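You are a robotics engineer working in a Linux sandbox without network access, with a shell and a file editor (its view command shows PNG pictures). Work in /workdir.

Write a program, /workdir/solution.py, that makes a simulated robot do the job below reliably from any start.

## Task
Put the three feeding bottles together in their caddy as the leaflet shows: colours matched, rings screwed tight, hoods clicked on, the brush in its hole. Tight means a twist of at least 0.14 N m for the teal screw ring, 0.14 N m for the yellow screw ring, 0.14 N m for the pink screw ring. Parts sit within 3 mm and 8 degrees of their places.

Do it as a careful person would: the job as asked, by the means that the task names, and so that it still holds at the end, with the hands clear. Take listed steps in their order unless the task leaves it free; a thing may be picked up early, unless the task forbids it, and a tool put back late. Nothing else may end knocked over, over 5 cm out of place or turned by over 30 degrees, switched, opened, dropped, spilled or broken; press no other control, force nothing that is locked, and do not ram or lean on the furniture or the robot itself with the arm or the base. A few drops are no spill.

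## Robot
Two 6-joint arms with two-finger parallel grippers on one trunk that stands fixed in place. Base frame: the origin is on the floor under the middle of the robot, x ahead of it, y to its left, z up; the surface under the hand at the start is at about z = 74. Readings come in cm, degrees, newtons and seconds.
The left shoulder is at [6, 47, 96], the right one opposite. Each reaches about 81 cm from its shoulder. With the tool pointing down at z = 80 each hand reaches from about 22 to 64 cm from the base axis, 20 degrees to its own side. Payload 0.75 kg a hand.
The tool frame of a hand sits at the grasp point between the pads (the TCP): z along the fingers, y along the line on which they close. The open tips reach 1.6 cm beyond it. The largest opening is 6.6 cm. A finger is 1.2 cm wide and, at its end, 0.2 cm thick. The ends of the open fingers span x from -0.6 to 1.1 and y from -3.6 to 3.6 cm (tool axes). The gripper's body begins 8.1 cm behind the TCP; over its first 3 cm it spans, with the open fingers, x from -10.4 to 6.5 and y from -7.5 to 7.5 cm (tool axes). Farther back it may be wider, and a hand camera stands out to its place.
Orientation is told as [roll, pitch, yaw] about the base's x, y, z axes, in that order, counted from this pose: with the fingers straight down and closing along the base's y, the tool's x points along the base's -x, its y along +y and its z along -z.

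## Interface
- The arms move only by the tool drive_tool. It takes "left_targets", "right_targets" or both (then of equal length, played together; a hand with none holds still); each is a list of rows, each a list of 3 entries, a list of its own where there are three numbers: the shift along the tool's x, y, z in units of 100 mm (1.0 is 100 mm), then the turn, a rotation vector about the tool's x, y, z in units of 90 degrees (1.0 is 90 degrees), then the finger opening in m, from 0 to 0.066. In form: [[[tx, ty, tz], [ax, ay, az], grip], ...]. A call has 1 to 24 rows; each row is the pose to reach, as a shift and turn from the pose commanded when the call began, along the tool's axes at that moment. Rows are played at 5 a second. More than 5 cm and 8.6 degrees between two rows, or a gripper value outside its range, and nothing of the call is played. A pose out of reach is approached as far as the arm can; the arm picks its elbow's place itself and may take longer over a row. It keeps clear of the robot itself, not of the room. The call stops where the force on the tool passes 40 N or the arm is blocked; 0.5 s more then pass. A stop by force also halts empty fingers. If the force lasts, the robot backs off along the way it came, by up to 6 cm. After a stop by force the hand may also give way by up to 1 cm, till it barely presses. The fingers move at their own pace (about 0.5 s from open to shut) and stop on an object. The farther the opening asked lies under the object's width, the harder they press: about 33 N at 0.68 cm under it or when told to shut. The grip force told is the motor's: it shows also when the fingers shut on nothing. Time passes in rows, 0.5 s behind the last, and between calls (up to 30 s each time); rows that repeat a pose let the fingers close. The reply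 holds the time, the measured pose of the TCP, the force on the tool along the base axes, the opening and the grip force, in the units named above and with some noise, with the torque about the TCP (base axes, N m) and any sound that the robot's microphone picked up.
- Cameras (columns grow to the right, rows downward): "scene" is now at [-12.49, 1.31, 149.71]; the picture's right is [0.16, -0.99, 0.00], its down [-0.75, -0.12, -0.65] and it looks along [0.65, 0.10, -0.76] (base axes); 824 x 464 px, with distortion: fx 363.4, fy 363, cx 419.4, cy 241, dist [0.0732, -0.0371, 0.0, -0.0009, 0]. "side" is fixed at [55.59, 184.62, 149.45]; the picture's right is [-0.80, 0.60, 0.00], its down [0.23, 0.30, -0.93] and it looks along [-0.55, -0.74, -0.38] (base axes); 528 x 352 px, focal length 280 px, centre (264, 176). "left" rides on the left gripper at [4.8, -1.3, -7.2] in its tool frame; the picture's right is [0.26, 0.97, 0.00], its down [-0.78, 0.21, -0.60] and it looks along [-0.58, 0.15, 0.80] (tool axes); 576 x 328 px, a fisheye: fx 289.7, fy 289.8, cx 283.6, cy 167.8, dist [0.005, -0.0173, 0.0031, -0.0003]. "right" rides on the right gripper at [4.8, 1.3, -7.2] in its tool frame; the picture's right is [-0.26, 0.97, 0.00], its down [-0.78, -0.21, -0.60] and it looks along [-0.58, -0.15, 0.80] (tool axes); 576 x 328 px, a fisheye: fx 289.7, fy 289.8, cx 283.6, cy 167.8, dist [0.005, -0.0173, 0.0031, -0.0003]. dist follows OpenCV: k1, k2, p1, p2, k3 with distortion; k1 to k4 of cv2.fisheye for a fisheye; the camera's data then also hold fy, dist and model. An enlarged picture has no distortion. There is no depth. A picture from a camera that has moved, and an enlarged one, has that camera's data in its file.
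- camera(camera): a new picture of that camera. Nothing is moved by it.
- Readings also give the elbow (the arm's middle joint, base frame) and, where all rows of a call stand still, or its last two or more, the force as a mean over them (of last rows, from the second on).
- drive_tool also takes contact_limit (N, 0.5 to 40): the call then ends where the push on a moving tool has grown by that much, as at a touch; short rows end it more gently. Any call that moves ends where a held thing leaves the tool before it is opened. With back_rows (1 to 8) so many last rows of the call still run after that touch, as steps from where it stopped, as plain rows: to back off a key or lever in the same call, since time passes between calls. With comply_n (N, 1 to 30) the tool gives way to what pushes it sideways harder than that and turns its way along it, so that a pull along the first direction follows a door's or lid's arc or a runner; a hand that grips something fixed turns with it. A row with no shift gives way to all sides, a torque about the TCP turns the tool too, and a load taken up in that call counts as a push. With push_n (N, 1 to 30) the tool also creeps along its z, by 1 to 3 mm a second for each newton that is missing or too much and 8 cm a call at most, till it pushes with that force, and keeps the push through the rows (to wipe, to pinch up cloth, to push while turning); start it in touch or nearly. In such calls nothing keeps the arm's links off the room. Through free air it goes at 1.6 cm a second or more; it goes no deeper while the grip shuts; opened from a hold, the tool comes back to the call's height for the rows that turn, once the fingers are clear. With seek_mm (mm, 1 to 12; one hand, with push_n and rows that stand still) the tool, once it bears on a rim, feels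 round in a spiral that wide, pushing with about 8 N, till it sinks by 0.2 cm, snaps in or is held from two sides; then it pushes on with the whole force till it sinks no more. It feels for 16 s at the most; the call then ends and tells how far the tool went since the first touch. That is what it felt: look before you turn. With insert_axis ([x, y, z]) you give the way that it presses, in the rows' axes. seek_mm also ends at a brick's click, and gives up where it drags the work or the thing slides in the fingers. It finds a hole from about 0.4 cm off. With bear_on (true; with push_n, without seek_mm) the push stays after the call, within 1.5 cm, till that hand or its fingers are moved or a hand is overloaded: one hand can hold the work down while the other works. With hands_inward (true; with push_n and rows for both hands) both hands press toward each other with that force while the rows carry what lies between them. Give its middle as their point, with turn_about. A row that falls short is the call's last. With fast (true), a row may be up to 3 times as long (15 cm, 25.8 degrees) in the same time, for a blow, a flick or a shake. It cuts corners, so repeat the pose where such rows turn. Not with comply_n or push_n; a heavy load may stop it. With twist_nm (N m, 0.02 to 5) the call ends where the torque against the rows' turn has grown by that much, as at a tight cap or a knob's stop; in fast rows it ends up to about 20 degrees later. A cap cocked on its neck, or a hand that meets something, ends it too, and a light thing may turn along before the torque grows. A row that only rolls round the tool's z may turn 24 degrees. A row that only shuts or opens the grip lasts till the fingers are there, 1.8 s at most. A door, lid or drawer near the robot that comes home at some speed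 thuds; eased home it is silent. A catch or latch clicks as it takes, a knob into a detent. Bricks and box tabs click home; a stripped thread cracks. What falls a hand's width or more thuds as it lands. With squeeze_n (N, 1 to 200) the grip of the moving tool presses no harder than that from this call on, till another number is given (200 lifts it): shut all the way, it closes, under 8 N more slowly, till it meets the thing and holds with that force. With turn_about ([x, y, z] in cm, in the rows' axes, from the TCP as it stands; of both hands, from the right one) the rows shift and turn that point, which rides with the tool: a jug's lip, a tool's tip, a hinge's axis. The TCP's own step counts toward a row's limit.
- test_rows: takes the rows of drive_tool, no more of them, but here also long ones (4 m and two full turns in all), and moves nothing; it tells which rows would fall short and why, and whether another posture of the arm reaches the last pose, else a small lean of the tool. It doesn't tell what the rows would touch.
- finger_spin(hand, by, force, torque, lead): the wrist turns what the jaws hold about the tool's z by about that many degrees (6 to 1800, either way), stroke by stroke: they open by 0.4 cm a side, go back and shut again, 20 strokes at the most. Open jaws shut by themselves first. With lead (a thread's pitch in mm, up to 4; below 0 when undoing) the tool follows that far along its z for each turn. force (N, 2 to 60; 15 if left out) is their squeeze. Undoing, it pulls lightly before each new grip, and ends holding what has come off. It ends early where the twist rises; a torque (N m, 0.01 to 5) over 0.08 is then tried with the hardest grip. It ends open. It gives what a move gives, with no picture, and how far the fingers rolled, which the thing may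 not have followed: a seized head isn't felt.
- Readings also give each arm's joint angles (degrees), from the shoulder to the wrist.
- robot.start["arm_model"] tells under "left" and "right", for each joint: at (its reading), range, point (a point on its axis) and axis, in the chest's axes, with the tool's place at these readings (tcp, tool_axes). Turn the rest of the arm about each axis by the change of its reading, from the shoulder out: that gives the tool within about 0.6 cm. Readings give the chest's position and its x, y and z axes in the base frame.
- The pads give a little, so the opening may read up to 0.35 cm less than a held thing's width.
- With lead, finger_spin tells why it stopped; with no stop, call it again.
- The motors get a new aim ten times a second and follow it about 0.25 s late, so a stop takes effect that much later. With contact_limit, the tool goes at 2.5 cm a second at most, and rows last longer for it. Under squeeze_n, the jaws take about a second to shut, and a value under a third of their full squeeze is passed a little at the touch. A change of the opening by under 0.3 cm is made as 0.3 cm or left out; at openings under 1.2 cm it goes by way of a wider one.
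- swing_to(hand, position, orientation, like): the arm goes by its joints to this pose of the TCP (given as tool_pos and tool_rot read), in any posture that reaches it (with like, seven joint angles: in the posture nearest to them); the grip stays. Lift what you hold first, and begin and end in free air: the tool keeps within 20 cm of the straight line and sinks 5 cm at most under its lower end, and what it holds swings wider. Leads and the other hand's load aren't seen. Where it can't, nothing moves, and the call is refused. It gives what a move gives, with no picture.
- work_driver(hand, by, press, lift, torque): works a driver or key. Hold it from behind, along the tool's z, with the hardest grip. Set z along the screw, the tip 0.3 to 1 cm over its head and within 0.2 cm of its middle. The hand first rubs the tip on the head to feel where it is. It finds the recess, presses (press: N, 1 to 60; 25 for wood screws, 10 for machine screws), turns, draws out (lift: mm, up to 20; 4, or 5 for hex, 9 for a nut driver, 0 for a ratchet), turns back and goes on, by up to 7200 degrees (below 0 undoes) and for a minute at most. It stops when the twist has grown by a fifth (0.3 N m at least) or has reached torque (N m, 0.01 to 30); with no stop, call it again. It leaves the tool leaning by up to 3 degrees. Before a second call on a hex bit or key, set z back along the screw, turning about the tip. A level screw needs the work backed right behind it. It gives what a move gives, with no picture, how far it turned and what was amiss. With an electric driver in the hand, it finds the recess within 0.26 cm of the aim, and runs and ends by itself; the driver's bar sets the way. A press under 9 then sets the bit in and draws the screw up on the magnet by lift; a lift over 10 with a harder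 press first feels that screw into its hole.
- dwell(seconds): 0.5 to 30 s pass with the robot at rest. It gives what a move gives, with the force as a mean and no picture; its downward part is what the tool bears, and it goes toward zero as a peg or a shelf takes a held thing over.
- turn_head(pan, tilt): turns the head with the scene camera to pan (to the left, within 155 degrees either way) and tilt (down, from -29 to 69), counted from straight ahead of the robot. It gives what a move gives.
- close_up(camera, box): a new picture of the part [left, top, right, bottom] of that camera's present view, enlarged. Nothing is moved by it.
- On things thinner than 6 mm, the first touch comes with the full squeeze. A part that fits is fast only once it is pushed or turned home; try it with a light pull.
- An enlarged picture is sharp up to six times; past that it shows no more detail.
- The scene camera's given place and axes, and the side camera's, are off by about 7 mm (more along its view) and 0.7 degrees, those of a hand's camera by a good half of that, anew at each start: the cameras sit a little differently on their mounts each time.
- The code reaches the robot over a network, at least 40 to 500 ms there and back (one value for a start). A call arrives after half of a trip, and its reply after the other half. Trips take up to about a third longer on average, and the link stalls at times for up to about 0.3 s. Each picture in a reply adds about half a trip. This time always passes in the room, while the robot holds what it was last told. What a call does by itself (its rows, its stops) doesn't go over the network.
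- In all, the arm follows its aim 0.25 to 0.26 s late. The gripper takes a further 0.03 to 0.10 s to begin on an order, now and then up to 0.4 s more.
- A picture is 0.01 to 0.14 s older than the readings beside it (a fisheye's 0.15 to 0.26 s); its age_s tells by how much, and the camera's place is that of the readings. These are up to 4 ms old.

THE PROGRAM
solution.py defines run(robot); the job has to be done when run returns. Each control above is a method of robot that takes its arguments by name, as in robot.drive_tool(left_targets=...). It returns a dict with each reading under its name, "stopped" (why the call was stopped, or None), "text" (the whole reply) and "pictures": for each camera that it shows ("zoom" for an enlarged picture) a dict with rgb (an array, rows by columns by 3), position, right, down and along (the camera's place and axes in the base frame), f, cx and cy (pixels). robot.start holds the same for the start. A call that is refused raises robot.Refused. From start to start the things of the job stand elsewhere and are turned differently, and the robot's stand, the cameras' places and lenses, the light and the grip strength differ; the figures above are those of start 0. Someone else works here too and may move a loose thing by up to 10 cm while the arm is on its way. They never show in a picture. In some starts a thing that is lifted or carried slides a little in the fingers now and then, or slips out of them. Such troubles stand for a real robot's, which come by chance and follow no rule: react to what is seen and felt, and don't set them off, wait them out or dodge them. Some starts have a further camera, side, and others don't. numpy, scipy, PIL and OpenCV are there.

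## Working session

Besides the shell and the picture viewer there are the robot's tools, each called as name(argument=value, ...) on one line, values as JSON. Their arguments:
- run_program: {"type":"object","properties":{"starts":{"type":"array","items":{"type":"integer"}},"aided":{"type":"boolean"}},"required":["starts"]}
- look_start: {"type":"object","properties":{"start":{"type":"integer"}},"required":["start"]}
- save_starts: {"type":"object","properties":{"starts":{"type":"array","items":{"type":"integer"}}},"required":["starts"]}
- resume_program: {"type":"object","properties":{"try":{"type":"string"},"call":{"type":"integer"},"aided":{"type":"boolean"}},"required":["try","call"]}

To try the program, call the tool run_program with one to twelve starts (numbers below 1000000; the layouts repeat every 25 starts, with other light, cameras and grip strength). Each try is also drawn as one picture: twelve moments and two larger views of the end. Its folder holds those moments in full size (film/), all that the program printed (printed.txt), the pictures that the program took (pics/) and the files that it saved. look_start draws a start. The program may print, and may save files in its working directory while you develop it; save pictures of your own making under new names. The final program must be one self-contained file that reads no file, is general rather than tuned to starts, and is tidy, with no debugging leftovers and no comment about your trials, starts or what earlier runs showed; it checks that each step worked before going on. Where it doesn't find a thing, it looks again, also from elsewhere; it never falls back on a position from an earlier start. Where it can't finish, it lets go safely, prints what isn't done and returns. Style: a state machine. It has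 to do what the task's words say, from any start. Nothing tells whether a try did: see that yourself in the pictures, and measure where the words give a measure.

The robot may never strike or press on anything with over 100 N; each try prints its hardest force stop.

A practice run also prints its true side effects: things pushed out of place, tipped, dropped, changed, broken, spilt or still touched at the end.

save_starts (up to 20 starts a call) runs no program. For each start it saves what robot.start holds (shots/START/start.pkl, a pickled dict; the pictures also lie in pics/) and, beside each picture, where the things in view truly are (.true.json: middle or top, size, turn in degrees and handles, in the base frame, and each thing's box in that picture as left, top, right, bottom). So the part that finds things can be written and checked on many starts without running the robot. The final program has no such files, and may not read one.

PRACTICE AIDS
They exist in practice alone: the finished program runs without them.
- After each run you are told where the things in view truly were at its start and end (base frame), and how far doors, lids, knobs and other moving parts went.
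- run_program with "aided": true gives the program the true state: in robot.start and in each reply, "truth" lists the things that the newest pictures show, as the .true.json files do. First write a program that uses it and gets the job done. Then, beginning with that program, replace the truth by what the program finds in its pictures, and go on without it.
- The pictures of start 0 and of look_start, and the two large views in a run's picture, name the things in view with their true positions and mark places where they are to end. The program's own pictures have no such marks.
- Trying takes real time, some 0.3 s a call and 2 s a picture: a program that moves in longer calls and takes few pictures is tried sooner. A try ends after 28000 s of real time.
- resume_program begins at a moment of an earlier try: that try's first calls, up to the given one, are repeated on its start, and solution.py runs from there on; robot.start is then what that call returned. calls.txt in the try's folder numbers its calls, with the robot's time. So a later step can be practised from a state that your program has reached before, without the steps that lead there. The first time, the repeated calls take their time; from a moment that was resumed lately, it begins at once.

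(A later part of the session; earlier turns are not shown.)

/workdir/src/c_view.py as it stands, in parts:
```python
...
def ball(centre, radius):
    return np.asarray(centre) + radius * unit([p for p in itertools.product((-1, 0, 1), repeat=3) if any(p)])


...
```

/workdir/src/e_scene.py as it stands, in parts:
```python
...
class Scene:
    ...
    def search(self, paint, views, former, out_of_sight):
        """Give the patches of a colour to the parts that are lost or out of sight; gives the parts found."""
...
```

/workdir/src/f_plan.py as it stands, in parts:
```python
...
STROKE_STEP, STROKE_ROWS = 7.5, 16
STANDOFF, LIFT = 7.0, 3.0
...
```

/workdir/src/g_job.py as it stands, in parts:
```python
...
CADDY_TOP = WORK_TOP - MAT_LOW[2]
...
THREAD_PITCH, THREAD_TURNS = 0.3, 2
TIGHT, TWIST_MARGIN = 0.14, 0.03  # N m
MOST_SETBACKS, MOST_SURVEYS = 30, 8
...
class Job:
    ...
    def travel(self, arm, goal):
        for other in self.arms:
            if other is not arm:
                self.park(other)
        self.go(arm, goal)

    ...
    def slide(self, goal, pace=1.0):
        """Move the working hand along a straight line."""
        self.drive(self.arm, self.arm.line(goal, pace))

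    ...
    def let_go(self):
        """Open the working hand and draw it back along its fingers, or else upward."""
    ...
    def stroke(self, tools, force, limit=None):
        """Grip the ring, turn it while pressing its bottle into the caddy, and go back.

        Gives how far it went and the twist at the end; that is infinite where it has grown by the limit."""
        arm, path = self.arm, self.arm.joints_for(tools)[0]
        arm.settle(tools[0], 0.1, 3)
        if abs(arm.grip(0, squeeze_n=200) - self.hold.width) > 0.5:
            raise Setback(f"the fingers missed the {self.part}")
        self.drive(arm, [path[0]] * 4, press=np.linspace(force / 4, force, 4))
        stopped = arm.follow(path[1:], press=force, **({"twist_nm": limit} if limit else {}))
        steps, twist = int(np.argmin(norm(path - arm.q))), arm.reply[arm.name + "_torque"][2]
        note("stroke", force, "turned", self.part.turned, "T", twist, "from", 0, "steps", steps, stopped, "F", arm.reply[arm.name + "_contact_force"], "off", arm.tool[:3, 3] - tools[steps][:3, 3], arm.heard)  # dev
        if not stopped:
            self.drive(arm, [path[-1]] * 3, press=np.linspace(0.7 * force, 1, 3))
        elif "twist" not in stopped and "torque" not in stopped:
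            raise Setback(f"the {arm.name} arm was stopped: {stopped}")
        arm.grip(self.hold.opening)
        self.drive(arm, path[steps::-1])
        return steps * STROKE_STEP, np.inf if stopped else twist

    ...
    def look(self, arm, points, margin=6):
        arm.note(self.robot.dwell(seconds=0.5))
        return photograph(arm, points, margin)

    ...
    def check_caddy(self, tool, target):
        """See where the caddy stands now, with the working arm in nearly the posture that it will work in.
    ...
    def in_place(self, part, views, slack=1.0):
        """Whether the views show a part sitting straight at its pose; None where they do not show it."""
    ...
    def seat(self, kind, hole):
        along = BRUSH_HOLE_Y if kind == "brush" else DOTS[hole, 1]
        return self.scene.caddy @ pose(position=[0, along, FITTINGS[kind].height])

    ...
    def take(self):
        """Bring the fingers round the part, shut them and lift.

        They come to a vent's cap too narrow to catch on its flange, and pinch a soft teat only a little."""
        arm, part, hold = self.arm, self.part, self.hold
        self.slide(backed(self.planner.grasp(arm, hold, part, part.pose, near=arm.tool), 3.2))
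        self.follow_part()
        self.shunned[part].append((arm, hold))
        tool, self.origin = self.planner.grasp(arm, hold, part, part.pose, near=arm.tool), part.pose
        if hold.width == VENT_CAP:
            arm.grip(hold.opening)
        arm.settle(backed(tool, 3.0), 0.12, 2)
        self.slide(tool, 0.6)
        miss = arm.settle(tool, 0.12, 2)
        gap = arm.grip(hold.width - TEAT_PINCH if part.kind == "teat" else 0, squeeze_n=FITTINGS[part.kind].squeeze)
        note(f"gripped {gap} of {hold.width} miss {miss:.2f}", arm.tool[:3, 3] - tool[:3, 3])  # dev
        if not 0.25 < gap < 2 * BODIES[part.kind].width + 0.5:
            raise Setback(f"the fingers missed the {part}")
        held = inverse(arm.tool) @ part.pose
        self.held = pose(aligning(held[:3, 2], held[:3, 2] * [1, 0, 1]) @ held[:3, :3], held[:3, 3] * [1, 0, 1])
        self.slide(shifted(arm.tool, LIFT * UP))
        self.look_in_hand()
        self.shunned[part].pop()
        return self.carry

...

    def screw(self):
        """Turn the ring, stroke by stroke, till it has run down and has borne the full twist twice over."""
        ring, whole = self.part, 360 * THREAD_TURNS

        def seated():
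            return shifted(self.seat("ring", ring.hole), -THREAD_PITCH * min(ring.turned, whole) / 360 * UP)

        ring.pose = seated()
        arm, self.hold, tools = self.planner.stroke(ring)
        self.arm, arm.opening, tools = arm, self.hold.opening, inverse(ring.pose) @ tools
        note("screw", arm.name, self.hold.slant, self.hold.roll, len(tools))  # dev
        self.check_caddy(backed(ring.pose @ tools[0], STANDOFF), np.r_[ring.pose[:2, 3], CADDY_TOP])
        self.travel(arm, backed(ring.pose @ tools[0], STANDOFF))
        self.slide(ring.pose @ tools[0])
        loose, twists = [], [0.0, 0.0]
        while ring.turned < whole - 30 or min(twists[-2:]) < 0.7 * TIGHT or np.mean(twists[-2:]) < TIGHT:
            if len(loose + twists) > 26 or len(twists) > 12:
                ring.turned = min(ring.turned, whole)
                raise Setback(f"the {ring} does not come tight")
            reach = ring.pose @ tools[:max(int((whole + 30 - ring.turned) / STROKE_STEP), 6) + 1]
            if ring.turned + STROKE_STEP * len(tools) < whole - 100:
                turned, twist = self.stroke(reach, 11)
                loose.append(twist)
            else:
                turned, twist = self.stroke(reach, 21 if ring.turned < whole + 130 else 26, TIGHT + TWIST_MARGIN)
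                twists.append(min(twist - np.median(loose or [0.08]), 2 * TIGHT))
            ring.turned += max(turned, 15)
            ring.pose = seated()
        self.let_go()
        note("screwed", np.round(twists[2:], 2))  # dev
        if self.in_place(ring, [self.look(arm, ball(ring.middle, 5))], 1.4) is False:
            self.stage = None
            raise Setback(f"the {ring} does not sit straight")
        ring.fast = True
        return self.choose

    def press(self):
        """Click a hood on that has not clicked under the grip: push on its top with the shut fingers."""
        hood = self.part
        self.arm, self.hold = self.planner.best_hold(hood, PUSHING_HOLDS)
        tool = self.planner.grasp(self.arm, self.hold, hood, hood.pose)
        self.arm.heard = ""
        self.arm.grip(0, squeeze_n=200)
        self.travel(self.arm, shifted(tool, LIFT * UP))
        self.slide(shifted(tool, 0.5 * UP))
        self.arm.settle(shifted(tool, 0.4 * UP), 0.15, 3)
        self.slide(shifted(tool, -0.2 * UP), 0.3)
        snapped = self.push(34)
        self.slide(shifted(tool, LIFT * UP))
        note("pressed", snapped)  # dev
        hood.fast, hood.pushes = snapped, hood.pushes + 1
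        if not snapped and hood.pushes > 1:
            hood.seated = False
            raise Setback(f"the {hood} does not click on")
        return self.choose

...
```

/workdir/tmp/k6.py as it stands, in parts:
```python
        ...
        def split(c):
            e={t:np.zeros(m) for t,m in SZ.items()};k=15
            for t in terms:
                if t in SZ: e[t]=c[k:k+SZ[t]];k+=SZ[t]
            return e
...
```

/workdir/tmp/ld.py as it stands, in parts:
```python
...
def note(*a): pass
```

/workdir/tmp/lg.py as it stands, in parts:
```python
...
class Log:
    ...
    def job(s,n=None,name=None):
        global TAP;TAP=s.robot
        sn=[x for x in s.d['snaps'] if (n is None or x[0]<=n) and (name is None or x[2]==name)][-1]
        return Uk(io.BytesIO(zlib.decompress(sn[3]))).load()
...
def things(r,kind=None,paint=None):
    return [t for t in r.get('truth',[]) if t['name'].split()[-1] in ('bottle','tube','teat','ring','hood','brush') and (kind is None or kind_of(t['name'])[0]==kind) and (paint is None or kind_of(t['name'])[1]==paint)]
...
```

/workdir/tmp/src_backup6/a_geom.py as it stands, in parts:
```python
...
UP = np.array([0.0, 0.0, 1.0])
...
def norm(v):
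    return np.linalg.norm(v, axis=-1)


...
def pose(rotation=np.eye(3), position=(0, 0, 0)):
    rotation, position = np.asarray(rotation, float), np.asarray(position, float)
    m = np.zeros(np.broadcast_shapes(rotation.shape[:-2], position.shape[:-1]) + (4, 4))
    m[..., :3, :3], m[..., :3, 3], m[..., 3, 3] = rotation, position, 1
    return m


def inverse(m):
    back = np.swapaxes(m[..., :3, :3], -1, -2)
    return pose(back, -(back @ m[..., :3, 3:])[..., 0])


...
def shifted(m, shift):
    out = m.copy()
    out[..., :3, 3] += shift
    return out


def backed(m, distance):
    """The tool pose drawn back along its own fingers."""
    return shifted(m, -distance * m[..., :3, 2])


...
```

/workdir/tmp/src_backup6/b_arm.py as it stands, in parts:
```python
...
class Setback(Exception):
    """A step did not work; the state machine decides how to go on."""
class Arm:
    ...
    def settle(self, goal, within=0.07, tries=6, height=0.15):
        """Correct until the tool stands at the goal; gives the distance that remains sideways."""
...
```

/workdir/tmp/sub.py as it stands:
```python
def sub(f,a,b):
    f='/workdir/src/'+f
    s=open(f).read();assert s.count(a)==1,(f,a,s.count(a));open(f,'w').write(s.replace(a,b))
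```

```bash
cd /workdir/runs; awk -F'[[ ]' '$2>=690 && $2<=865' 026_start88/notes.txt | cut -c1-220; awk -F'[[ ]' '$2>=436 && $2<=500' 026_start76/notes.txt | cut -c1-200
```

```text
[690 1479s] in hand [1.29 0.05 1.84] [-0.7   0.   -0.71] moved [-0.01 -0.    0.01] 1.0 share 0.72 gap 5.05
[690 1479s] STATE insert teal ring
[691 1483s] line up [0.06 0.04 0.1 ] -0.10271561006246088 0.18473320178978295
[692 1485s] peck 0.4 miss 0 lag 0.12 [-0.04 -0.03  0.52] [-1.7, -1.3, 2.8]
[693 1486s] peck -0.3 miss 0 lag 0.03 [-0.03  0.    0.03] [-2.7, -0.1, 2.6]
[693 1486s] STATE release teal ring
[697 1492s] in place? teal ring [ 0.05  0.07 -0.02] across 0.05 tilt 0.2 share 0.82 cover 0.96 sight 0.83
[697 1492s] STATE choose teal ring
[697 1492s] STATE screw teal ring
[697 1492s] screw left 40 0 8
[703 1509s] caddy? 137 [0.01 0.03 0.03]
[711 1523s] stroke 11 turned 0 T 0.07 from 0 steps 7 None F [-4.2, 3.9, 14.5] off [-0.05 -0.07 -0.23] 
[720 1538s] stroke 11 turned 52.5 T 0.04 from 0 steps 7 None F [-7.3, 4.9, 12.6] off [-0.08  0.22 -0.77] 
[729 1553s] stroke 11 turned 105.0 T 0.02 from 0 steps 7 None F [-7.1, 5.2, 14.4] off [ 0.02  0.12 -0.23] 
[738 1568s] stroke 11 turned 157.5 T 0.06 from 0 steps 7 None F [-5.5, 3.8, 14.7] off [-0.08  0.1  -0.14] 
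[747 1584s] stroke 11 turned 210.0 T 0.08 from 0 steps 7 None F [-7.2, 5.0, 15.1] off [-0.08  0.   -0.08] 
[756 1599s] stroke 11 turned 262.5 T 0.1 from 0 steps 7 None F [-8.3, 5.1, 17.2] off [ 0.01 -0.08  0.58] 
[765 1614s] stroke 11 turned 315.0 T 0.05 from 0 steps 7 None F [-5.1, 2.6, 14.2] off [-0.04 -0.03 -0.29] 
[774 1629s] stroke 11 turned 367.5 T 0.08 from 0 steps 7 None F [-6.2, 5.2, 15.1] off [-0.02  0.13 -0.28] 
[783 1644s] stroke 11 turned 420.0 T 0.06 from 0 steps 7 None F [-6.1, 4.8, 15.1] off [ 0.08  0.13 -0.01] 
[792 1659s] stroke 11 turned 472.5 T 0.12 from 0 steps 7 None F [-4.9, 3.6, 14.7] off [-0.02  0.12 -0.08] 
[800 1674s] stroke 11 turned 525.0 T 0.07 from 0 steps 7 None F [-6.8, 4.1, 14.5] off [ 0.03  0.13 -0.23] 
[809 1689s] stroke 21 turned 577.5 T 0.05 from 0 steps 7 None F [-8.9, 5.3, 23.3] off [-0.1   0.24 -0.29] 
[818 1704s] stroke 21 turned 630.0 T 0.05 from 0 steps 7 None F [-7.2, 4.0, 22.0] off [-0.18  0.32 -0.45] 
[825 1715s] SETBACK the fingers missed the teal ring
[825 1715s] STATE recover teal ring
[828 1722s] STATE search teal ring
[828 1722s] STATE review teal ring
[835 1738s] caddy [array([ 0.08,  0.01, -0.29]), array([ 0.06, -0.06, -0.36])]
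[835 1738s] in place? teal ring [ 0.03 -0.01  0.09] across 0.08 tilt 1.2 share 0.51 cover 0.96 sight 1.28
[835 1738s] in place? tan teat [ 0.09 -0.05  0.05] across 0.12 tilt 0.8 share 0.42 cover 0.95 sight 2.00
[835 1738s] in place? tan teat [0.05 0.06 0.07] across 0.10 tilt 1.1 share 0.49 cover 0.95 sight 2.00
[835 1738s] STATE choose teal ring
[835 1738s] STATE screw teal ring
[835 1738s] screw left 40 0 8
[840 1753s] caddy? 137 [0.03 0.   0.03]
[848 1769s] stroke 21 turned 682.5 T 0.24 from 0 steps 7 None F [-2.9, 1.2, 22.1] off [-0.24  0.19 -0.44] 
[857 1785s] stroke 21 turned 735.0 T 0.3 from 0 steps 6 None F [-8.1, 4.5, 25.0] off [-0.14 -0.02  0.4 ] 
[862 1795s] screwed [0.16 0.22]
[864 1796s] in place? teal ring [ 0.15 -0.07 -0.04] across 0.07 tilt 0.2 share 0.82 cover 0.99 sight 0.79
[864 1796s] STATE choose teal ring
[864 1796s] move yellow ring right 25 0 5.16 hole 1 [58.32 -7.7  85.95]
[864 1796s] STATE inspect yellow ring
[438 914s] follow tan teat [38.2   0.88 75.03] [-0.  0.  1.] moved [0.15 0.02 0.  ] share 0.96 cover 0.99 sight 1.00
[441 921s] follow tan teat [38.14  0.85 75.09] [-0.  0.  1.] moved [-0.07 -0.02  0.07] share 0.91 cover 0.99 sight 1.00
[441 921s] STATE take tan teat
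[444 925s] follow tan teat [38.14  0.85 75.11] [-0.01  0.    1.  ] moved [-0.   -0.    0.01] share 0.87 cover 0.98 sight 1.00
[449 934s] gripped 2.72 of 2.96 miss 0.06 [ 0.02 -0.06  0.05]
[452 937s] in hand [ 2.58 -0.09  4.57] [-0.39 -0.   -0.92] moved [ 1.55 -0.09  2.23] 2.2 share 0.73 gap 2.76
[452 937s] STATE carry tan teat
[452 937s] SETBACK there is no room for the left hand at the tan teat
[452 937s] STATE recover tan teat
[453 943s] STATE set_aside tan teat
[454 947s] STATE set_down tan teat
[459 955s] follow tan teat [43.41 15.69 75.02] [-0. -0.  1.] moved [ 0.09 -0.83 -0.14] share 0.97 cover 0.99 sight 0.99
[459 955s] STATE choose tan teat
[459 955s] move tan teat left 25 0 2.96 hole 0 [58.21 15.11 86.8 ]
[459 955s] STATE inspect tan teat
[462 963s] follow tan teat [43.32 15.6  74.93] [-0.01 -0.01  1.  ] moved [-0.11 -0.1  -0.09] share 0.86 cover 0.90 sight 0.99
[465 970s] follow tan teat [43.38 15.74 75.11] [-0. -0.  1.] moved [0.07 0.15 0.18] share 0.81 cover 0.99 sight 1.00
[465 970s] STATE take tan teat
[468 974s] follow tan teat [43.38 15.74 75.11] [-0.  0.  1.] moved [0. 0. 0.] share 0.84 cover 0.98 sight 1.00
[474 984s] gripped 2.66 of 2.96 miss 0.09 [-0.06 -0.03 -0.09]
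[477 988s] in hand [0.95 0.01 2.28] [-0.44  0.01 -0.9 ] moved [0.05 0.01 0.03] 1.4 share 0.85 gap 2.65
[477 988s] STATE carry tan teat
[480 994s] caddy? 108 [0.03 0.04 0.22]
[483 999s] in hand [0.93 0.   2.28] [-0.43  0.01 -0.9 ] moved [-0.01 -0.01  0.  ] 0.5 share 0.86 gap 2.65
[483 999s] STATE insert tan teat
[484 1002s] line up [ 0.07  0.09 -0.08] 0.07753918496548806 0.2767789074087315
[485 1004s] line up [-0.11 -0.13 -0.03] 0.02582214455796361 0.29879141447940927
[486 1007s] line up [ 0.07  0.04 -0.07] 0.06559288852159284 0.12807897617565697
[487 1009s] peck 0.3 miss 0 lag 0.39 [ 0.11 -0.12  0.69] [1.0, -1.8, 4.5]
[488 1010s] peck 0.0 miss 0 lag 0.54 [ 0.18 -0.13  0.54] [1.7, -0.9, 8.2]
[488 1010s] STATE release tan teat
[492 1016s] in place? tan teat [ 0.21 -0.19  0.03] across 0.24 tilt 0.8 share 0.85 cover 0.99 sight 1.00
[492 1016s] STATE choose tan teat
[492 1016s] move tan teat left 25 0 2.96 hole 1 [58.25  6.65 86.8 ]
[492 1016s] STATE inspect tan teat
[495 1023s] follow tan teat [45.27  5.85 75.06] [-0.01  0.01  1.  ] moved [0. 0. 0.] share 0.00 cover 0.00 sight 0.96
[495 1023s] SETBACK the tan teat is not where it was
[495 1023s] STATE recover tan teat
[498 1030s] STATE search tan teat
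```

```bash
cd /workdir/runs; awk -F'[[ ]' '$2>=425 && $2<=480' 026_start77/notes.txt | cut -c1-220; awk -F'[[ ]' '$2>=1085 && $2<=1160' 026_start89/notes.txt | cut -c1-200; grep -h "^\[.*caddy \[" 026_start93/notes.txt 026_start88/notes.txt 026_start86/notes.txt
```

```text
[427 876s] follow tan teat [36.68 -5.93 75.08] [-0.01 -0.    1.  ] moved [-0.01  0.01 -0.  ] share 0.77 cover 0.95 sight 1.00
[433 884s] gripped 2.75 of 2.96 miss 0.01 [-0.    0.   -0.12]
[436 887s] in hand [2.48 0.15 4.37] [-0.37 -0.   -0.93] moved [1.58 0.15 2.16] 3.3 share 0.56 gap 2.7
[436 887s] STATE carry tan teat
[439 895s] caddy? 144 [-0.   -0.    0.14]
[442 901s] in hand [2.45 0.15 4.36] [-0.37 -0.   -0.93] moved [-0.03  0.   -0.01] 0.1 share 0.00 gap 2.7
[442 901s] SETBACK the tan teat is not in the hand
[442 901s] STATE recover tan teat
[443 903s] STATE release tan teat
[447 910s] in place? tan teat [0. 0. 0.] across 0.00 tilt 0.0 share 0.00 cover 0.00 sight 1.00
[450 915s] in place? tan teat [ 0. -0.  0.] across 0.00 tilt 0.0 share 0.00 cover 0.00 sight 2.00
[450 915s] SETBACK the tan teat does not sit in its place
[450 915s] STATE recover tan teat
[453 922s] STATE search tan teat
[459 932s] search tan teat True [36.42 -5.56 76.65] lost []
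[459 932s] STATE choose tan teat
[459 932s] STATE review tan teat
[466 951s] caddy [array([-0.  , -0.02,  0.04]), array([0.03, 0.  , 0.05])]
[466 951s] in place? purple vent [-0.05 -0.05  0.17] across 0.11 tilt 0.4 share 0.45 cover 0.93 sight 1.84
[466 951s] in place? purple vent [-0.02 -0.01  0.14] across 0.09 tilt 1.4 share 0.40 cover 0.92 sight 1.76
[466 951s] in place? purple vent [-0.15  0.08  0.16] across 0.13 tilt 0.2 share 0.38 cover 0.93 sight 1.84
[466 951s] STATE choose tan teat
[466 951s] move tan teat right 25 0 2.96 hole 1 [53.62 -8.24 86.8 ]
[466 951s] STATE inspect tan teat
[471 968s] follow tan teat [36.72 -6.   74.73] [-0. -0.  1.] moved [ 0.29 -0.44  0.09] share 0.96 cover 1.00 sight 1.00
[474 974s] follow tan teat [36.6  -5.87 75.09] [-0.01 -0.    1.  ] moved [-0.13  0.13  0.36] share 0.79 cover 0.95 sight 1.00
[474 974s] STATE take tan teat
[477 978s] follow tan teat [36.59 -5.87 75.09] [-0.01 -0.    1.  ] moved [-0.    0.01  0.  ] share 0.78 cover 0.95 sight 1.00
[1085 1891s] push 10 [-0.06 -0.09 -0.01] [-2.6, -3.3, 10.9] 
[1086 1892s] push 14 [-0.11 -0.12 -0.04] [8.0, 6.1, 18.2] 
[1087 1893s] push 18 [-0.16 -0.15 -0.13] [9.2, 10.0, 23.2] snap
[1088 1895s] STATE release pink hood
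[1092 1900s] in place? pink hood [ 0.01  0.17 -0.09] across 0.13 tilt 1.0 share 0.61 cover 0.88 sight 1.00
[1092 1900s] STATE choose pink hood
[1092 1900s] STATE review pink hood
[1099 1914s] caddy [array([-0.01,  0.03,  0.02]), array([ 0.01,  0.07, -0.  ])]
[1099 1914s] in place? teal hood [ 0.13 -0.08 -0.09] across 0.17 tilt 2.6 share 0.37 cover 0.89 sight 1.98
[1099 1914s] in place? yellow hood [ 0.09 -0.08 -0.09] across 0.15 tilt 2.9 share 0.34 cover 0.88 sight 2.00
[1099 1914s] in place? pink hood [-0.08  0.09 -0.08] across 0.13 tilt 0.9 share 0.37 cover 0.91 sight 1.99
[1099 1914s] STATE choose pink hood
[1099 1914s] move orange brush right 35 0 1.2 hole 2 [54.27 -3.07 75.7 ]
[1099 1914s] STATE inspect orange brush
[1104 1928s] follow orange brush [39.5  -3.24 74.95] [-0.01 -0.01  1.  ] moved [ 0.19 -0.36  0.07] share 0.36 cover 0.41 sight 1.00
[1104 1928s] SETBACK the orange brush is not where it was
[1104 1928s] STATE recover orange brush
[1107 1933s] STATE search orange brush
[1113 1943s] search orange brush True [39.19 -2.89 78.59] lost []
[1113 1943s] STATE choose orange brush
[1113 1943s] move orange brush right 35 0 1.2 hole 2 [54.27 -3.07 75.7 ]
[1113 1943s] STATE inspect orange brush
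[1117 1952s] follow orange brush [39.45 -2.9  74.93] [ 0.02 -0.01  1.  ] moved [ 0.34 -0.04  0.09] share 0.74 cover 0.88 sight 0.84
[1120 1958s] follow orange brush [39.32 -2.87 75.01] [-0.  0.  1.] moved [-0.22  0.06  0.08] share 0.67 cover 0.93 sight 0.88
[1120 1958s] STATE take orange brush
[1123 1960s] follow orange brush [39.31 -2.87 75.02] [-0.  0.  1.] moved [-0.02  0.01  0.01] share 0.64 cover 0.92 sight 0.88
[1127 1966s] gripped 1.05 of 1.2 miss 0.03 [-0.06 -0.04 -0.12]
[1130 1968s] in hand [ 3.13 -0.06  4.73] [-0.58  0.   -0.82] moved [-0.05 -0.06  0.02] 0.0 share 0.92 gap 1.05
[1130 1968s] STATE carry orange brush
[1133 1972s] caddy? 91 [-0.   -0.02  0.09]
[1136 1975s] in hand [ 3.11 -0.07  4.74] [-0.58  0.   -0.82] moved [-0.01 -0.01  0.01] 0.1 share 0.67 gap 1.05
[1136 1975s] STATE insert orange brush
[1137 1980s] line up [ 0.06 -0.14 -0.37] 0.3715852834101554 0.48577229226225993
[1138 1982s] line up [-0.   -0.02 -0.01] 0.013375399110131525 0.2737864252141789
[1139 1983s] peck 1.5 miss 0 lag -0.09 [ 0.01 -0.07  1.41] [-0.8, -0.7, 3.6]
[1140 1985s] peck -0.2 miss 0 lag 0.07 [0.05 0.04 0.07] [0.1, -0.2, 5.1]
[1140 1985s] STATE release orange brush
[1144 1991s] in place? orange brush [ 0.38  0.25 -0.04] across 0.28 tilt 3.2 share 0.78 cover 0.95 sight 0.84
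[1144 1991s] STATE choose orange brush
[1144 1991s] STATE review orange brush
[1151 2005s] caddy [array([-0.02, -0.02,  0.04]), array([-0.04,  0.04,  0.07])]
[1151 2005s] in place? teal hood [ 0.15 -0.07 -0.12] across 0.20 tilt 2.6 share 0.38 cover 0.89 sight 1.98
[1151 2005s] in place? yellow hood [ 0.12 -0.09 -0.11] across 0.17 tilt 2.8 share 0.34 cover 0.88 sight 2.00
[1151 2005s] in place? pink hood [-0.06  0.08 -0.09] across 0.13 tilt 0.8 share 0.38 cover 0.91 sight 1.99
[1151 2005s] in place? orange brush [ 0.1  -0.05 -0.11] across 0.09 tilt 0.6 share 0.60 cover 0.85 sight 1.54
[1151 2005s] STATE choose orange brush
[1151 2005s] STATE finish orange brush
[293 577s] caddy [array([-0.  ,  0.03,  0.04]), array([-0.01,  0.04,  0.01])]
[420 812s] caddy [array([ 0.  ,  0.01, -0.02]), array([-0.01,  0.  , -0.01])]
[526 993s] caddy [array([-0.03,  0.02,  0.04]), array([-0.02, -0.  , -0.01])]
[896 1682s] caddy [array([-0.08, -0.07, -0.32]), array([-0.09, -0.05, -0.3 ])]
[1012 1889s] caddy [array([-0.04,  0.  , -0.  ]), array([-0.04,  0.02, -0.03])]
[1053 1971s] caddy [array([-0.  , -0.04, -0.05]), array([-0.05,  0.  , -0.03])]
[335 720s] caddy [array([-0.05,  0.02,  0.09]), array([-0.04,  0.07,  0.09])]
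[494 1074s] caddy [array([-0.04,  0.03,  0.01]), array([-0.09,  0.18,  0.1 ])]
[531 1154s] caddy [array([ 0.05, -0.08, -0.07]), array([-0.06,  0.13,  0.06])]
[665 1425s] caddy [array([-0.02,  0.02, -0.03]), array([-0.1 ,  0.17,  0.06])]
[835 1738s] caddy [array([ 0.08,  0.01, -0.29]), array([ 0.06, -0.06, -0.36])]
[1100 2272s] caddy [array([-0.05, -0.02, -0.01]), array([-0.01,  0.06,  0.05])]
[1232 2537s] caddy [array([-0.02,  0.01,  0.01]), array([-0.11,  0.18,  0.15])]
[1275 2630s] caddy [array([-0.1 ,  0.  , -0.05]), array([-0.16,  0.14,  0.13])]
[304 544s] caddy [array([0.02, 0.03, 0.06]), array([-0.03,  0.07,  0.07])]
[407 713s] caddy [array([-0.06,  0.11, -0.18]), array([ 0.04, -0.02, -0.26])]
[515 888s] caddy [array([-0.08,  0.09,  0.13]), array([0.02, 0.02, 0.09])]
[1043 1768s] caddy [array([-0.04, -0.12, -0.1 ]), array([-0.12, -0.04, -0.07])]
[1189 2017s] caddy [array([ 0.02, -0.01, -0.03]), array([-0.04,  0.05, -0.01])]
[1240 2101s] caddy [array([ 0.05, -0.05, -0.04]), array([ 0.01, -0.  , -0.01])]
```

```bash
cd /workdir/tmp; export OMP_NUM_THREADS=1 OPENBLAS_NUM_THREADS=1; python3 - <<'E'
from lg import *
L=Log(26,88)
for n in range(816,829):
    c=L.calls[n];r=c[3];print(n,c[1],c[2],r['stopped'],r['left_tool_pos'],r['left_finger_gap'],r['left_contact_force'],r['left_grasp_force'],r.get('heard'),[(t['centre'],t['tilt']) for t in things(r,'ring','teal')])
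E
```

```text
816 drive_tool {'left_targets': 4, 'squeeze_n': 200} None [58.05, -0.11, 87.91] 5.04 [8.4, -8.9, 0.0] 33.4 None [([58.8, 0.2, 86.8], 0)]
817 drive_tool {'left_targets': 4} None [57.6, 0.01, 87.77] 5.04 [1.4, 0.0, 16.4] 32.6 None [([58.4, 0.5, 86.8], 2)]
818 drive_tool {'left_targets': 7, 'twist_nm': 0.17} None [58.6, 0.78, 88.17] 5.04 [-7.2, 4.0, 22.0] 33.4 None [([58.5, 0.5, 86.7], 2)]
819 drive_tool {'left_targets': 3} None [58.8, 0.53, 89.26] 5.04 [-8.0, 7.2, -2.0] 32.9 None [([58.8, 0.2, 87.7], 0)]
820 drive_tool {'left_targets': 4} None [58.79, 0.29, 89.47] 6.14 [-2.0, 2.2, -1.8] 0.0 None [([58.8, 0.2, 86.7], 0)]
821 drive_tool {'left_targets': 8} None [57.79, -0.34, 87.76] 6.14 [-9.6, 11.9, 0.2] 0.0 None [([58.8, 0.2, 86.7], 0)]
822 drive_tool {'left_targets': 1} None [57.92, -0.46, 88.51] 6.14 [-1.1, 2.5, -2.1] 0.1 None [([58.8, 0.2, 86.7], 0)]
823 drive_tool {'left_targets': 1} None [58.04, -0.06, 87.51] 6.14 [14.2, -14.9, -2.6] 0.1 None [([58.8, 0.2, 86.7], 0)]
824 drive_tool {'left_targets': 1} None [58.28, -0.52, 90.02] 6.14 [8.1, -8.4, 0.8] 0.0 None [([58.8, 0.2, 86.7], 0)]
825 drive_tool {'left_targets': 4, 'squeeze_n': 200} None [58.44, -0.4, 90.01] 4.24 [3.4, -3.4, -0.4] 32.9 None [([58.9, 0.0, 86.8], 1)]
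826 dwell {'seconds': 1.0} None [58.43, -0.4, 90.02] 4.24 [3.3, -2.1, 0.8] 32.7 None [([58.9, 0.0, 86.8], 1)]
827 drive_tool {'left_targets': 4, 'squeeze_n': 200} None [58.24, -0.52, 90.0] 6.59 [8.1, -8.4, -0.3] 0.2 None [([58.8, 0.2, 86.7], 0)]
828 drive_tool {'left_targets': 8} None [53.73, 0.66, 95.0] 6.59 [11.1, -12.1, -0.2] 0.2 None [([58.8, 0.2, 86.7], 0)]
```

```bash
cd /workdir/tmp; export OMP_NUM_THREADS=1 OPENBLAS_NUM_THREADS=1; cat > t57.py <<'E'
from lg import *
for st in sys.argv[2:]:
    L=Log(sys.argv[1],st);out='';S=L.d['snaps']
    for i,s in enumerate(S):
        if s[2]!='screw': continue
        paint=L.job(s[0],'screw').part.paint;z=[];tl=[]
        for n in range(s[0]+1,S[i+1][0]+1):
            b=things(L.calls[n][3],'bottle',paint)
            if b: z.append(b[0]['centre'][2]-81.1);tl.append(b[0]['tilt'])
        z=np.array(z);out+=f' {paint} lifts {z[z>.25].round(1)} tilt {max(tl)};'
    print(st,out)
E
python3 t57.py 26 75 76 77 78 82 86 87 88 89 93
```

```text
75  teal lifts [0.4] tilt 1; yellow lifts [0.5] tilt 2; pink lifts [0.4] tilt 2;
76  teal lifts [0.3] tilt 1; yellow lifts [0.3 0.4] tilt 4; pink lifts [0.5] tilt 3;
77  teal lifts [0.3 0.3 0.3 0.3] tilt 3; yellow lifts [0.3] tilt 1; pink lifts [] tilt 1;
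78  teal lifts [] tilt 2; yellow lifts [0.7 0.3 0.4] tilt 4; pink lifts [0.4 0.6 0.3 0.4 0.4 0.4 0.5] tilt 2;
82  teal lifts [0.3 0.4] tilt 2; yellow lifts [0.3 0.3 0.4 0.4] tilt 4; pink lifts [0.3 0.3] tilt 4;
86  teal lifts [] tilt 2; yellow lifts [] tilt 2; pink lifts [0.4 0.3 0.3] tilt 8;
87  teal lifts [0.5 0.3] tilt 1; yellow lifts [0.3] tilt 3; pink lifts [] tilt 2;
88  teal lifts [0.5 0.4 0.9 1. ] tilt 2; teal lifts [0.5] tilt 2; yellow lifts [0.3 0.4 0.3 0.4] tilt 3; pink lifts [0.3 0.3 0.4 0.4] tilt 3;
89  teal lifts [] tilt 0; yellow lifts [0.3] tilt 3; pink lifts [0.4 0.3 0.4] tilt 3;
93  teal lifts [] tilt 3; yellow lifts [0.7] tilt 3; pink lifts [0.3] tilt 1;
```

```bash
cd /workdir/tmp; python3 - <<'E'
from sub import sub
s=open('/workdir/src/g_job.py').read()
a=s.index('    def screw(self):');b=s.index('    def press(self):')
s=s[:a]+'''    def screw(self):
        """Turn the ring, stroke by stroke, till it has run down and has twice borne more than the full twist."""
        ring, whole = self.part, 360 * THREAD_TURNS

        def seated():
            return shifted(self.seat("ring", ring.hole), -THREAD_PITCH * min(ring.turned, whole) / 360 * UP)

        def turn_on(force, limit=None):
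            steps = max(int((whole + 30 - ring.turned) / STROKE_STEP), 6)
            turned, twist = self.stroke(ring.pose @ tools[:steps + 1], force, limit)
            ring.turned += max(turned, 15)
            ring.pose = seated()
            return twist

        ring.pose = seated()
        arm, self.hold, tools = self.planner.stroke(ring)
        self.arm, arm.opening, tools = arm, self.hold.opening, inverse(ring.pose) @ tools
        note("screw", arm.name, self.hold.slant, self.hold.roll, len(tools))  # dev
        self.check_caddy(backed(ring.pose @ tools[0], STANDOFF), np.r_[ring.pose[:2, 3], CADDY_TOP])
        self.travel(arm, backed(ring.pose @ tools[0], STANDOFF))
        self.slide(ring.pose @ tools[0])
        loose, twists = [], []
        while ring.turned + STROKE_STEP * len(tools) < whole - 100:
            loose.append(turn_on(11))
        while ring.turned < whole - 30:
            turn_on(21, TIGHT + TWIST_MARGIN)
        for margin in TWIST_MARGIN * np.clip(np.linspace(1.2, -0.6, 10), 0, 1):
            twists.append(turn_on(26, TIGHT + TWIST_MARGIN) - np.median(loose or [0.08]))
            if sum(twist > TIGHT + margin for twist in twists) > 1:
                break
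        else:
            raise Setback(f"the {ring} does not come tight")
        self.let_go()
        note("screwed", np.round(twists, 2))  # dev
        if self.in_place(ring, [self.look(arm, ball(ring.middle, 5))], 1.4) is False:
            self.stage = None
            raise Setback(f"the {ring} does not sit straight")
        ring.fast = True
        return self.choose

'''+s[b:]
open('/workdir/src/g_job.py','w').write(s)
sub('g_job.py','TIGHT, TWIST_MARGIN = 0.14, 0.03  # N m','TIGHT, TWIST_MARGIN = 0.14, 0.07  # N m')
sub('g_job.py','np.linspace(0.7 * force, 1, 3))','np.linspace(0.7 * force, 4, 3))')
sub('g_job.py','''        miss = arm.settle(tool, 0.12, 2)
''','''        arm.settle(tool, 0.12, 2)
''')
sub('g_job.py','of {hold.width} miss {miss:.2f}"','of {hold.width}"')
E
grep -n "settle(" ../src/*.py; grep -n "follow(\|send(" ../src/[a-w]*.py
```

```text
../src/b_arm.py:186:    def settle(self, goal, within=0.07, tries=6, height=0.15):
../src/g_job.py:153:        arm.settle(tools[0], 0.1, 3)
../src/g_job.py:435:        arm.settle(backed(tool, 3.0), 0.12, 2)
../src/g_job.py:437:        arm.settle(tool, 0.12, 2)
../src/g_job.py:553:        self.arm.settle(shifted(tool, 0.4 * UP), 0.15, 3)
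../src/x_gather.py:52:        a.follow(a.line(T,2));a.settle(T)
../src/b_arm.py:140:    def send(self, aims, opening=None, **options):
../src/b_arm.py:160:    def follow(self, path, opening=None, press=0.0, **options):
../src/b_arm.py:169:        return self.send(aims, opening, **options)
../src/b_arm.py:200:            self.send([np.where(moving, aim, self.aim)])
../src/b_arm.py:214:        self.send([self.aim] * 4, opening, **options)
../src/g_job.py:78:        stopped = arm.follow(path, **options)
../src/g_job.py:157:        stopped = arm.follow(path[1:], press=force, **({"twist_nm": limit} if limit else {}))
```

```bash
cd /workdir/tmp; export OMP_NUM_THREADS=1 OPENBLAS_NUM_THREADS=1; python3 - <<'E'
from lg import *
for st,h,a,b in ((76,'left',448,460),(77,'right',432,444)):
  L=Log(26,st)
  for n in range(a,b):
    c=L.calls[n];r=c[3]
    if c[1]=='drive_tool': print(n,c[1],c[2],r['stopped'],r[h+'_tool_pos'],r[h+'_finger_gap'],r[h+'_grasp_force'],r.get('heard'),[(t['centre'],t['tilt']) for t in things(r,'teat')])
E
```

```text
448 drive_tool {'left_targets': 4, 'squeeze_n': 200} stopped in row 3 (left hand): the held thing left the tool; the commanded pose is now the measured one [37.84, 0.33, 77.78] 2.76 0.9 None [([38.3, 1.0, 77.0], 0), ([58.6, -1.7, 88.8], 0), ([45.6, 6.1, 77.0], 0)]
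450 drive_tool {'left_targets': 4} None [37.99, 0.36, 80.78] 2.76 0.0 None [([38.4, 1.0, 77.0], 0), ([58.6, -1.7, 88.8], 0), ([45.6, 6.1, 77.0], 0)]
454 drive_tool {'left_targets': 15} None [44.02, 15.94, 83.52] 2.76 0.1 None [([38.4, 1.0, 77.0], 0), ([58.6, -1.7, 88.8], 0), ([43.6, 16.0, 77.0], 0)]
455 drive_tool {'left_targets': 7} None [43.84, 15.73, 80.41] 2.76 0.0 None [([38.4, 1.0, 77.0], 0), ([58.6, -1.7, 88.8], 0), ([43.6, 16.0, 77.0], 0)]
456 drive_tool {'left_targets': 4, 'squeeze_n': 200} None [43.68, 15.62, 80.3] 6.56 0.1 None [([38.4, 1.0, 77.0], 0), ([58.6, -1.7, 88.8], 0), ([43.6, 16.0, 77.0], 0)]
457 drive_tool {'left_targets': 8} None [41.76, 17.41, 86.79] 6.56 0.1 None [([38.4, 1.0, 77.0], 0), ([58.6, -1.7, 88.8], 0), ([43.6, 16.0, 77.0], 0)]
432 drive_tool {'right_targets': 4, 'squeeze_n': 200} stopped in row 3 (right hand): the held thing left the tool; the commanded pose is now the measured one [36.91, -6.34, 77.44] 2.75 0.1 None [([37.3, 6.0, 77.0], 0), ([29.9, -13.2, 76.5], 20), ([36.6, -5.8, 77.0], 0)]
434 drive_tool {'right_targets': 4} None [36.85, -6.16, 80.4] 2.7 0.0 None [([37.3, 6.0, 77.0], 0), ([29.9, -13.2, 76.5], 20), ([36.5, -5.8, 77.0], 0)]
437 drive_tool {'right_targets': 8} None [40.3, -1.82, 88.84] 2.7 0.1 None [([37.3, 6.0, 77.0], 0), ([29.9, -13.2, 76.5], 20), ([36.5, -5.8, 77.0], 0)]
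440 drive_tool {'right_targets': 15} None [54.35, -8.16, 95.16] 2.7 0.1 None [([37.3, 6.0, 77.0], 0), ([29.9, -13.2, 76.5], 20), ([36.5, -5.8, 77.0], 0)]
```

```bash
cd /workdir/tmp; export OMP_NUM_THREADS=1 OPENBLAS_NUM_THREADS=1; cat > t58.py <<'E'
from lg import *
for d in sorted(glob.glob('/workdir/runs/02[4-9]_start*/log.pkl')+glob.glob('/workdir/runs/03*_start*/log.pkl')):
    r,st=re.search(r'(\d+)_start(\d+)',d).groups()
    if int(r)<int(sys.argv[1]): continue
    L=Log(r,st);out=f'{r}:{st} ';N=L.d['notes']
    for i,line in enumerate(N):
        n=int(line[1:].split()[0]);w=line.split('] ',1)[1]
        if w.startswith('gripped') and ('of 2.96' in w or 'of 4.04' in w):
            c=L.calls[n] if L.calls[n][1]=='drive_tool' else L.calls[n-1];h=[k for k in c[2] if k.endswith('targets')][0][:-8];x=c[3]
            nx=N[i+1].split('] ',1)[1];mv=norm(np.array(re.findall(r'moved \[([-\d\. ]+)\]',nx)[0].split(),float)) if 'moved' in nx else -1
            out+=f" | {x[h+'_finger_gap']} {x[h+'_grasp_force']}N {'STOP' if x['stopped'] else ''} then {L.calls[n+1][3][h+'_grasp_force']}N mv{mv:.1f}"
    print(out)
    for c in L.d['log']:
        if c[3]['stopped'] and 'squeeze_n' in c[2]: print('      stop in grip',c[0],c[3]['stopped'][:70])
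E
python3 t58.py 24
```

```text
024:10 
024:11 
024:13 
024:14 
024:4 
024:5 
024:7 
024:8 
025:53  | 2.75 0.3N STOP then 0.8N mv0.1 | 2.67 2.7N STOP then 2.9N mv0.1 | 2.74 1.7N STOP then 2.0N mv0.2
      stop in grip 370 stopped in row 3 (right hand): the held thing left the tool; the comma
      stop in grip 405 stopped in row 4 (left hand): the held thing left the tool; the comman
      stop in grip 439 stopped in row 4 (left hand): the held thing left the tool; the comman
      stop in grip 476 stopped in row 3 (right hand): the held thing left the tool; the comma
025:58  | 2.66 3.0N STOP then 2.2N mv0.1 | 2.74 1.4N STOP then 1.5N mv0.1 | 2.66 2.0N STOP then 2.2N mv0.1
      stop in grip 454 stopped in row 3 (left hand): the held thing left the tool; the comman
      stop in grip 485 stopped in row 4 (left hand): the held thing left the tool; the comman
      stop in grip 521 stopped in row 4 (right hand): the held thing left the tool; the comma
025:70  | 2.64 2.0N STOP then 2.2N mv0.1 | 2.77 0.2N STOP then 2.0N mv0.5 | 2.75 0.7N  then 1.3N mv0.1
      stop in grip 424 stopped in row 2 (left hand): the held thing left the tool; the comman
      stop in grip 469 stopped in row 3 (right hand): the held thing left the tool; the comma
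026:75  | 2.73 1.4N STOP then 1.7N mv0.1 | 2.59 3.1N STOP then 2.9N mv0.1 | 2.76 1.4N STOP then 2.2N mv0.0
      stop in grip 397 stopped in row 2 (left hand): the held thing left the tool; the comman
      stop in grip 430 stopped in row 2 (right hand): the held thing left the tool; the comma
      stop in grip 505 stopped in row 2 (left hand): the held thing left the tool; the comman
026:76  | 2.73 1.1N STOP then 0.8N mv0.1 | 2.76 0.9N STOP then 0.0N mv2.7 | 2.66 2.2N STOP then 2.0N mv0.1 | 2.73 1.1N STOP then 1.8N mv0.1
      stop in grip 418 stopped in row 4 (left hand): the held thing left the tool; the comman
      stop in grip 448 stopped in row 3 (left hand): the held thing left the tool; the comman
      stop in grip 473 stopped in row 3 (left hand): the held thing left the tool; the comman
      stop in grip 519 stopped in row 4 (left hand): the held thing left the tool; the comman
026:77  | 2.75 0.1N STOP then 0.0N mv2.7 | 2.73 1.0N STOP then 0.8N mv0.1 | 2.75 0.7N  then 1.3N mv0.1 | 2.7 0.1N  then 1.2N mv0.2
      stop in grip 432 stopped in row 3 (right hand): the held thing left the tool; the comma
      stop in grip 480 stopped in row 4 (right hand): the held thing left the tool; the comma
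026:78  | 2.74 1.6N  then 1.1N mv-1.0 | 2.74 1.8N  then 1.2N mv0.0 | 2.65 2.4N STOP then 2.4N mv0.1 | 2.74 1.6N  then 1.5N mv0.0
      stop in grip 449 stopped in row 3 (left hand): the held thing left the tool; the comman
026:82  | 2.73 1.1N STOP then 2.2N mv0.2 | 2.73 1.6N STOP then 1.0N mv0.3 | 2.75 1.6N  then 1.5N mv0.1
      stop in grip 398 stopped in row 4 (right hand): the held thing left the tool; the comma
      stop in grip 432 stopped in row 4 (left hand): the held thing left the tool; the comman
026:84 
026:86  | 2.79 1.3N STOP then 0.9N mv0.1 | 2.73 1.3N  then 1.7N mv0.1 | 2.73 1.7N  then 2.0N mv0.2
      stop in grip 424 stopped in row 2 (left hand): the held thing left the tool; the comman
026:87  | 2.75 1.7N  then 1.5N mv0.1 | 2.75 2.2N  then 1.5N mv0.1 | 2.75 1.3N  then 1.4N mv0.2
026:88  | 2.75 2.1N  then 1.1N mv0.2 | 3.82 0.2N  then 0.7N mv0.2 | 2.74 2.0N STOP then 1.5N mv0.2 | 2.74 1.4N  then 1.7N mv0.2 | 2.74 1.6N  then 1.5N mv0.1
      stop in grip 573 stopped in row 4 (right hand): the held thing left the tool; the comma
026:89  | 2.73 1.5N  then 1.5N mv0.1 | 2.62 2.3N STOP then 1.8N mv0.1 | 2.73 1.0N  then 1.3N mv0.1
      stop in grip 437 stopped in row 3 (left hand): the held thing left the tool; the comman
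026:93  | 2.77 1.4N  then 1.2N mv0.1 | 2.77 1.3N  then 1.6N mv0.1 | 2.7 2.2N STOP then 1.7N mv0.2
      stop in grip 496 stopped in row 4 (right hand): the held thing left the tool; the comma
```

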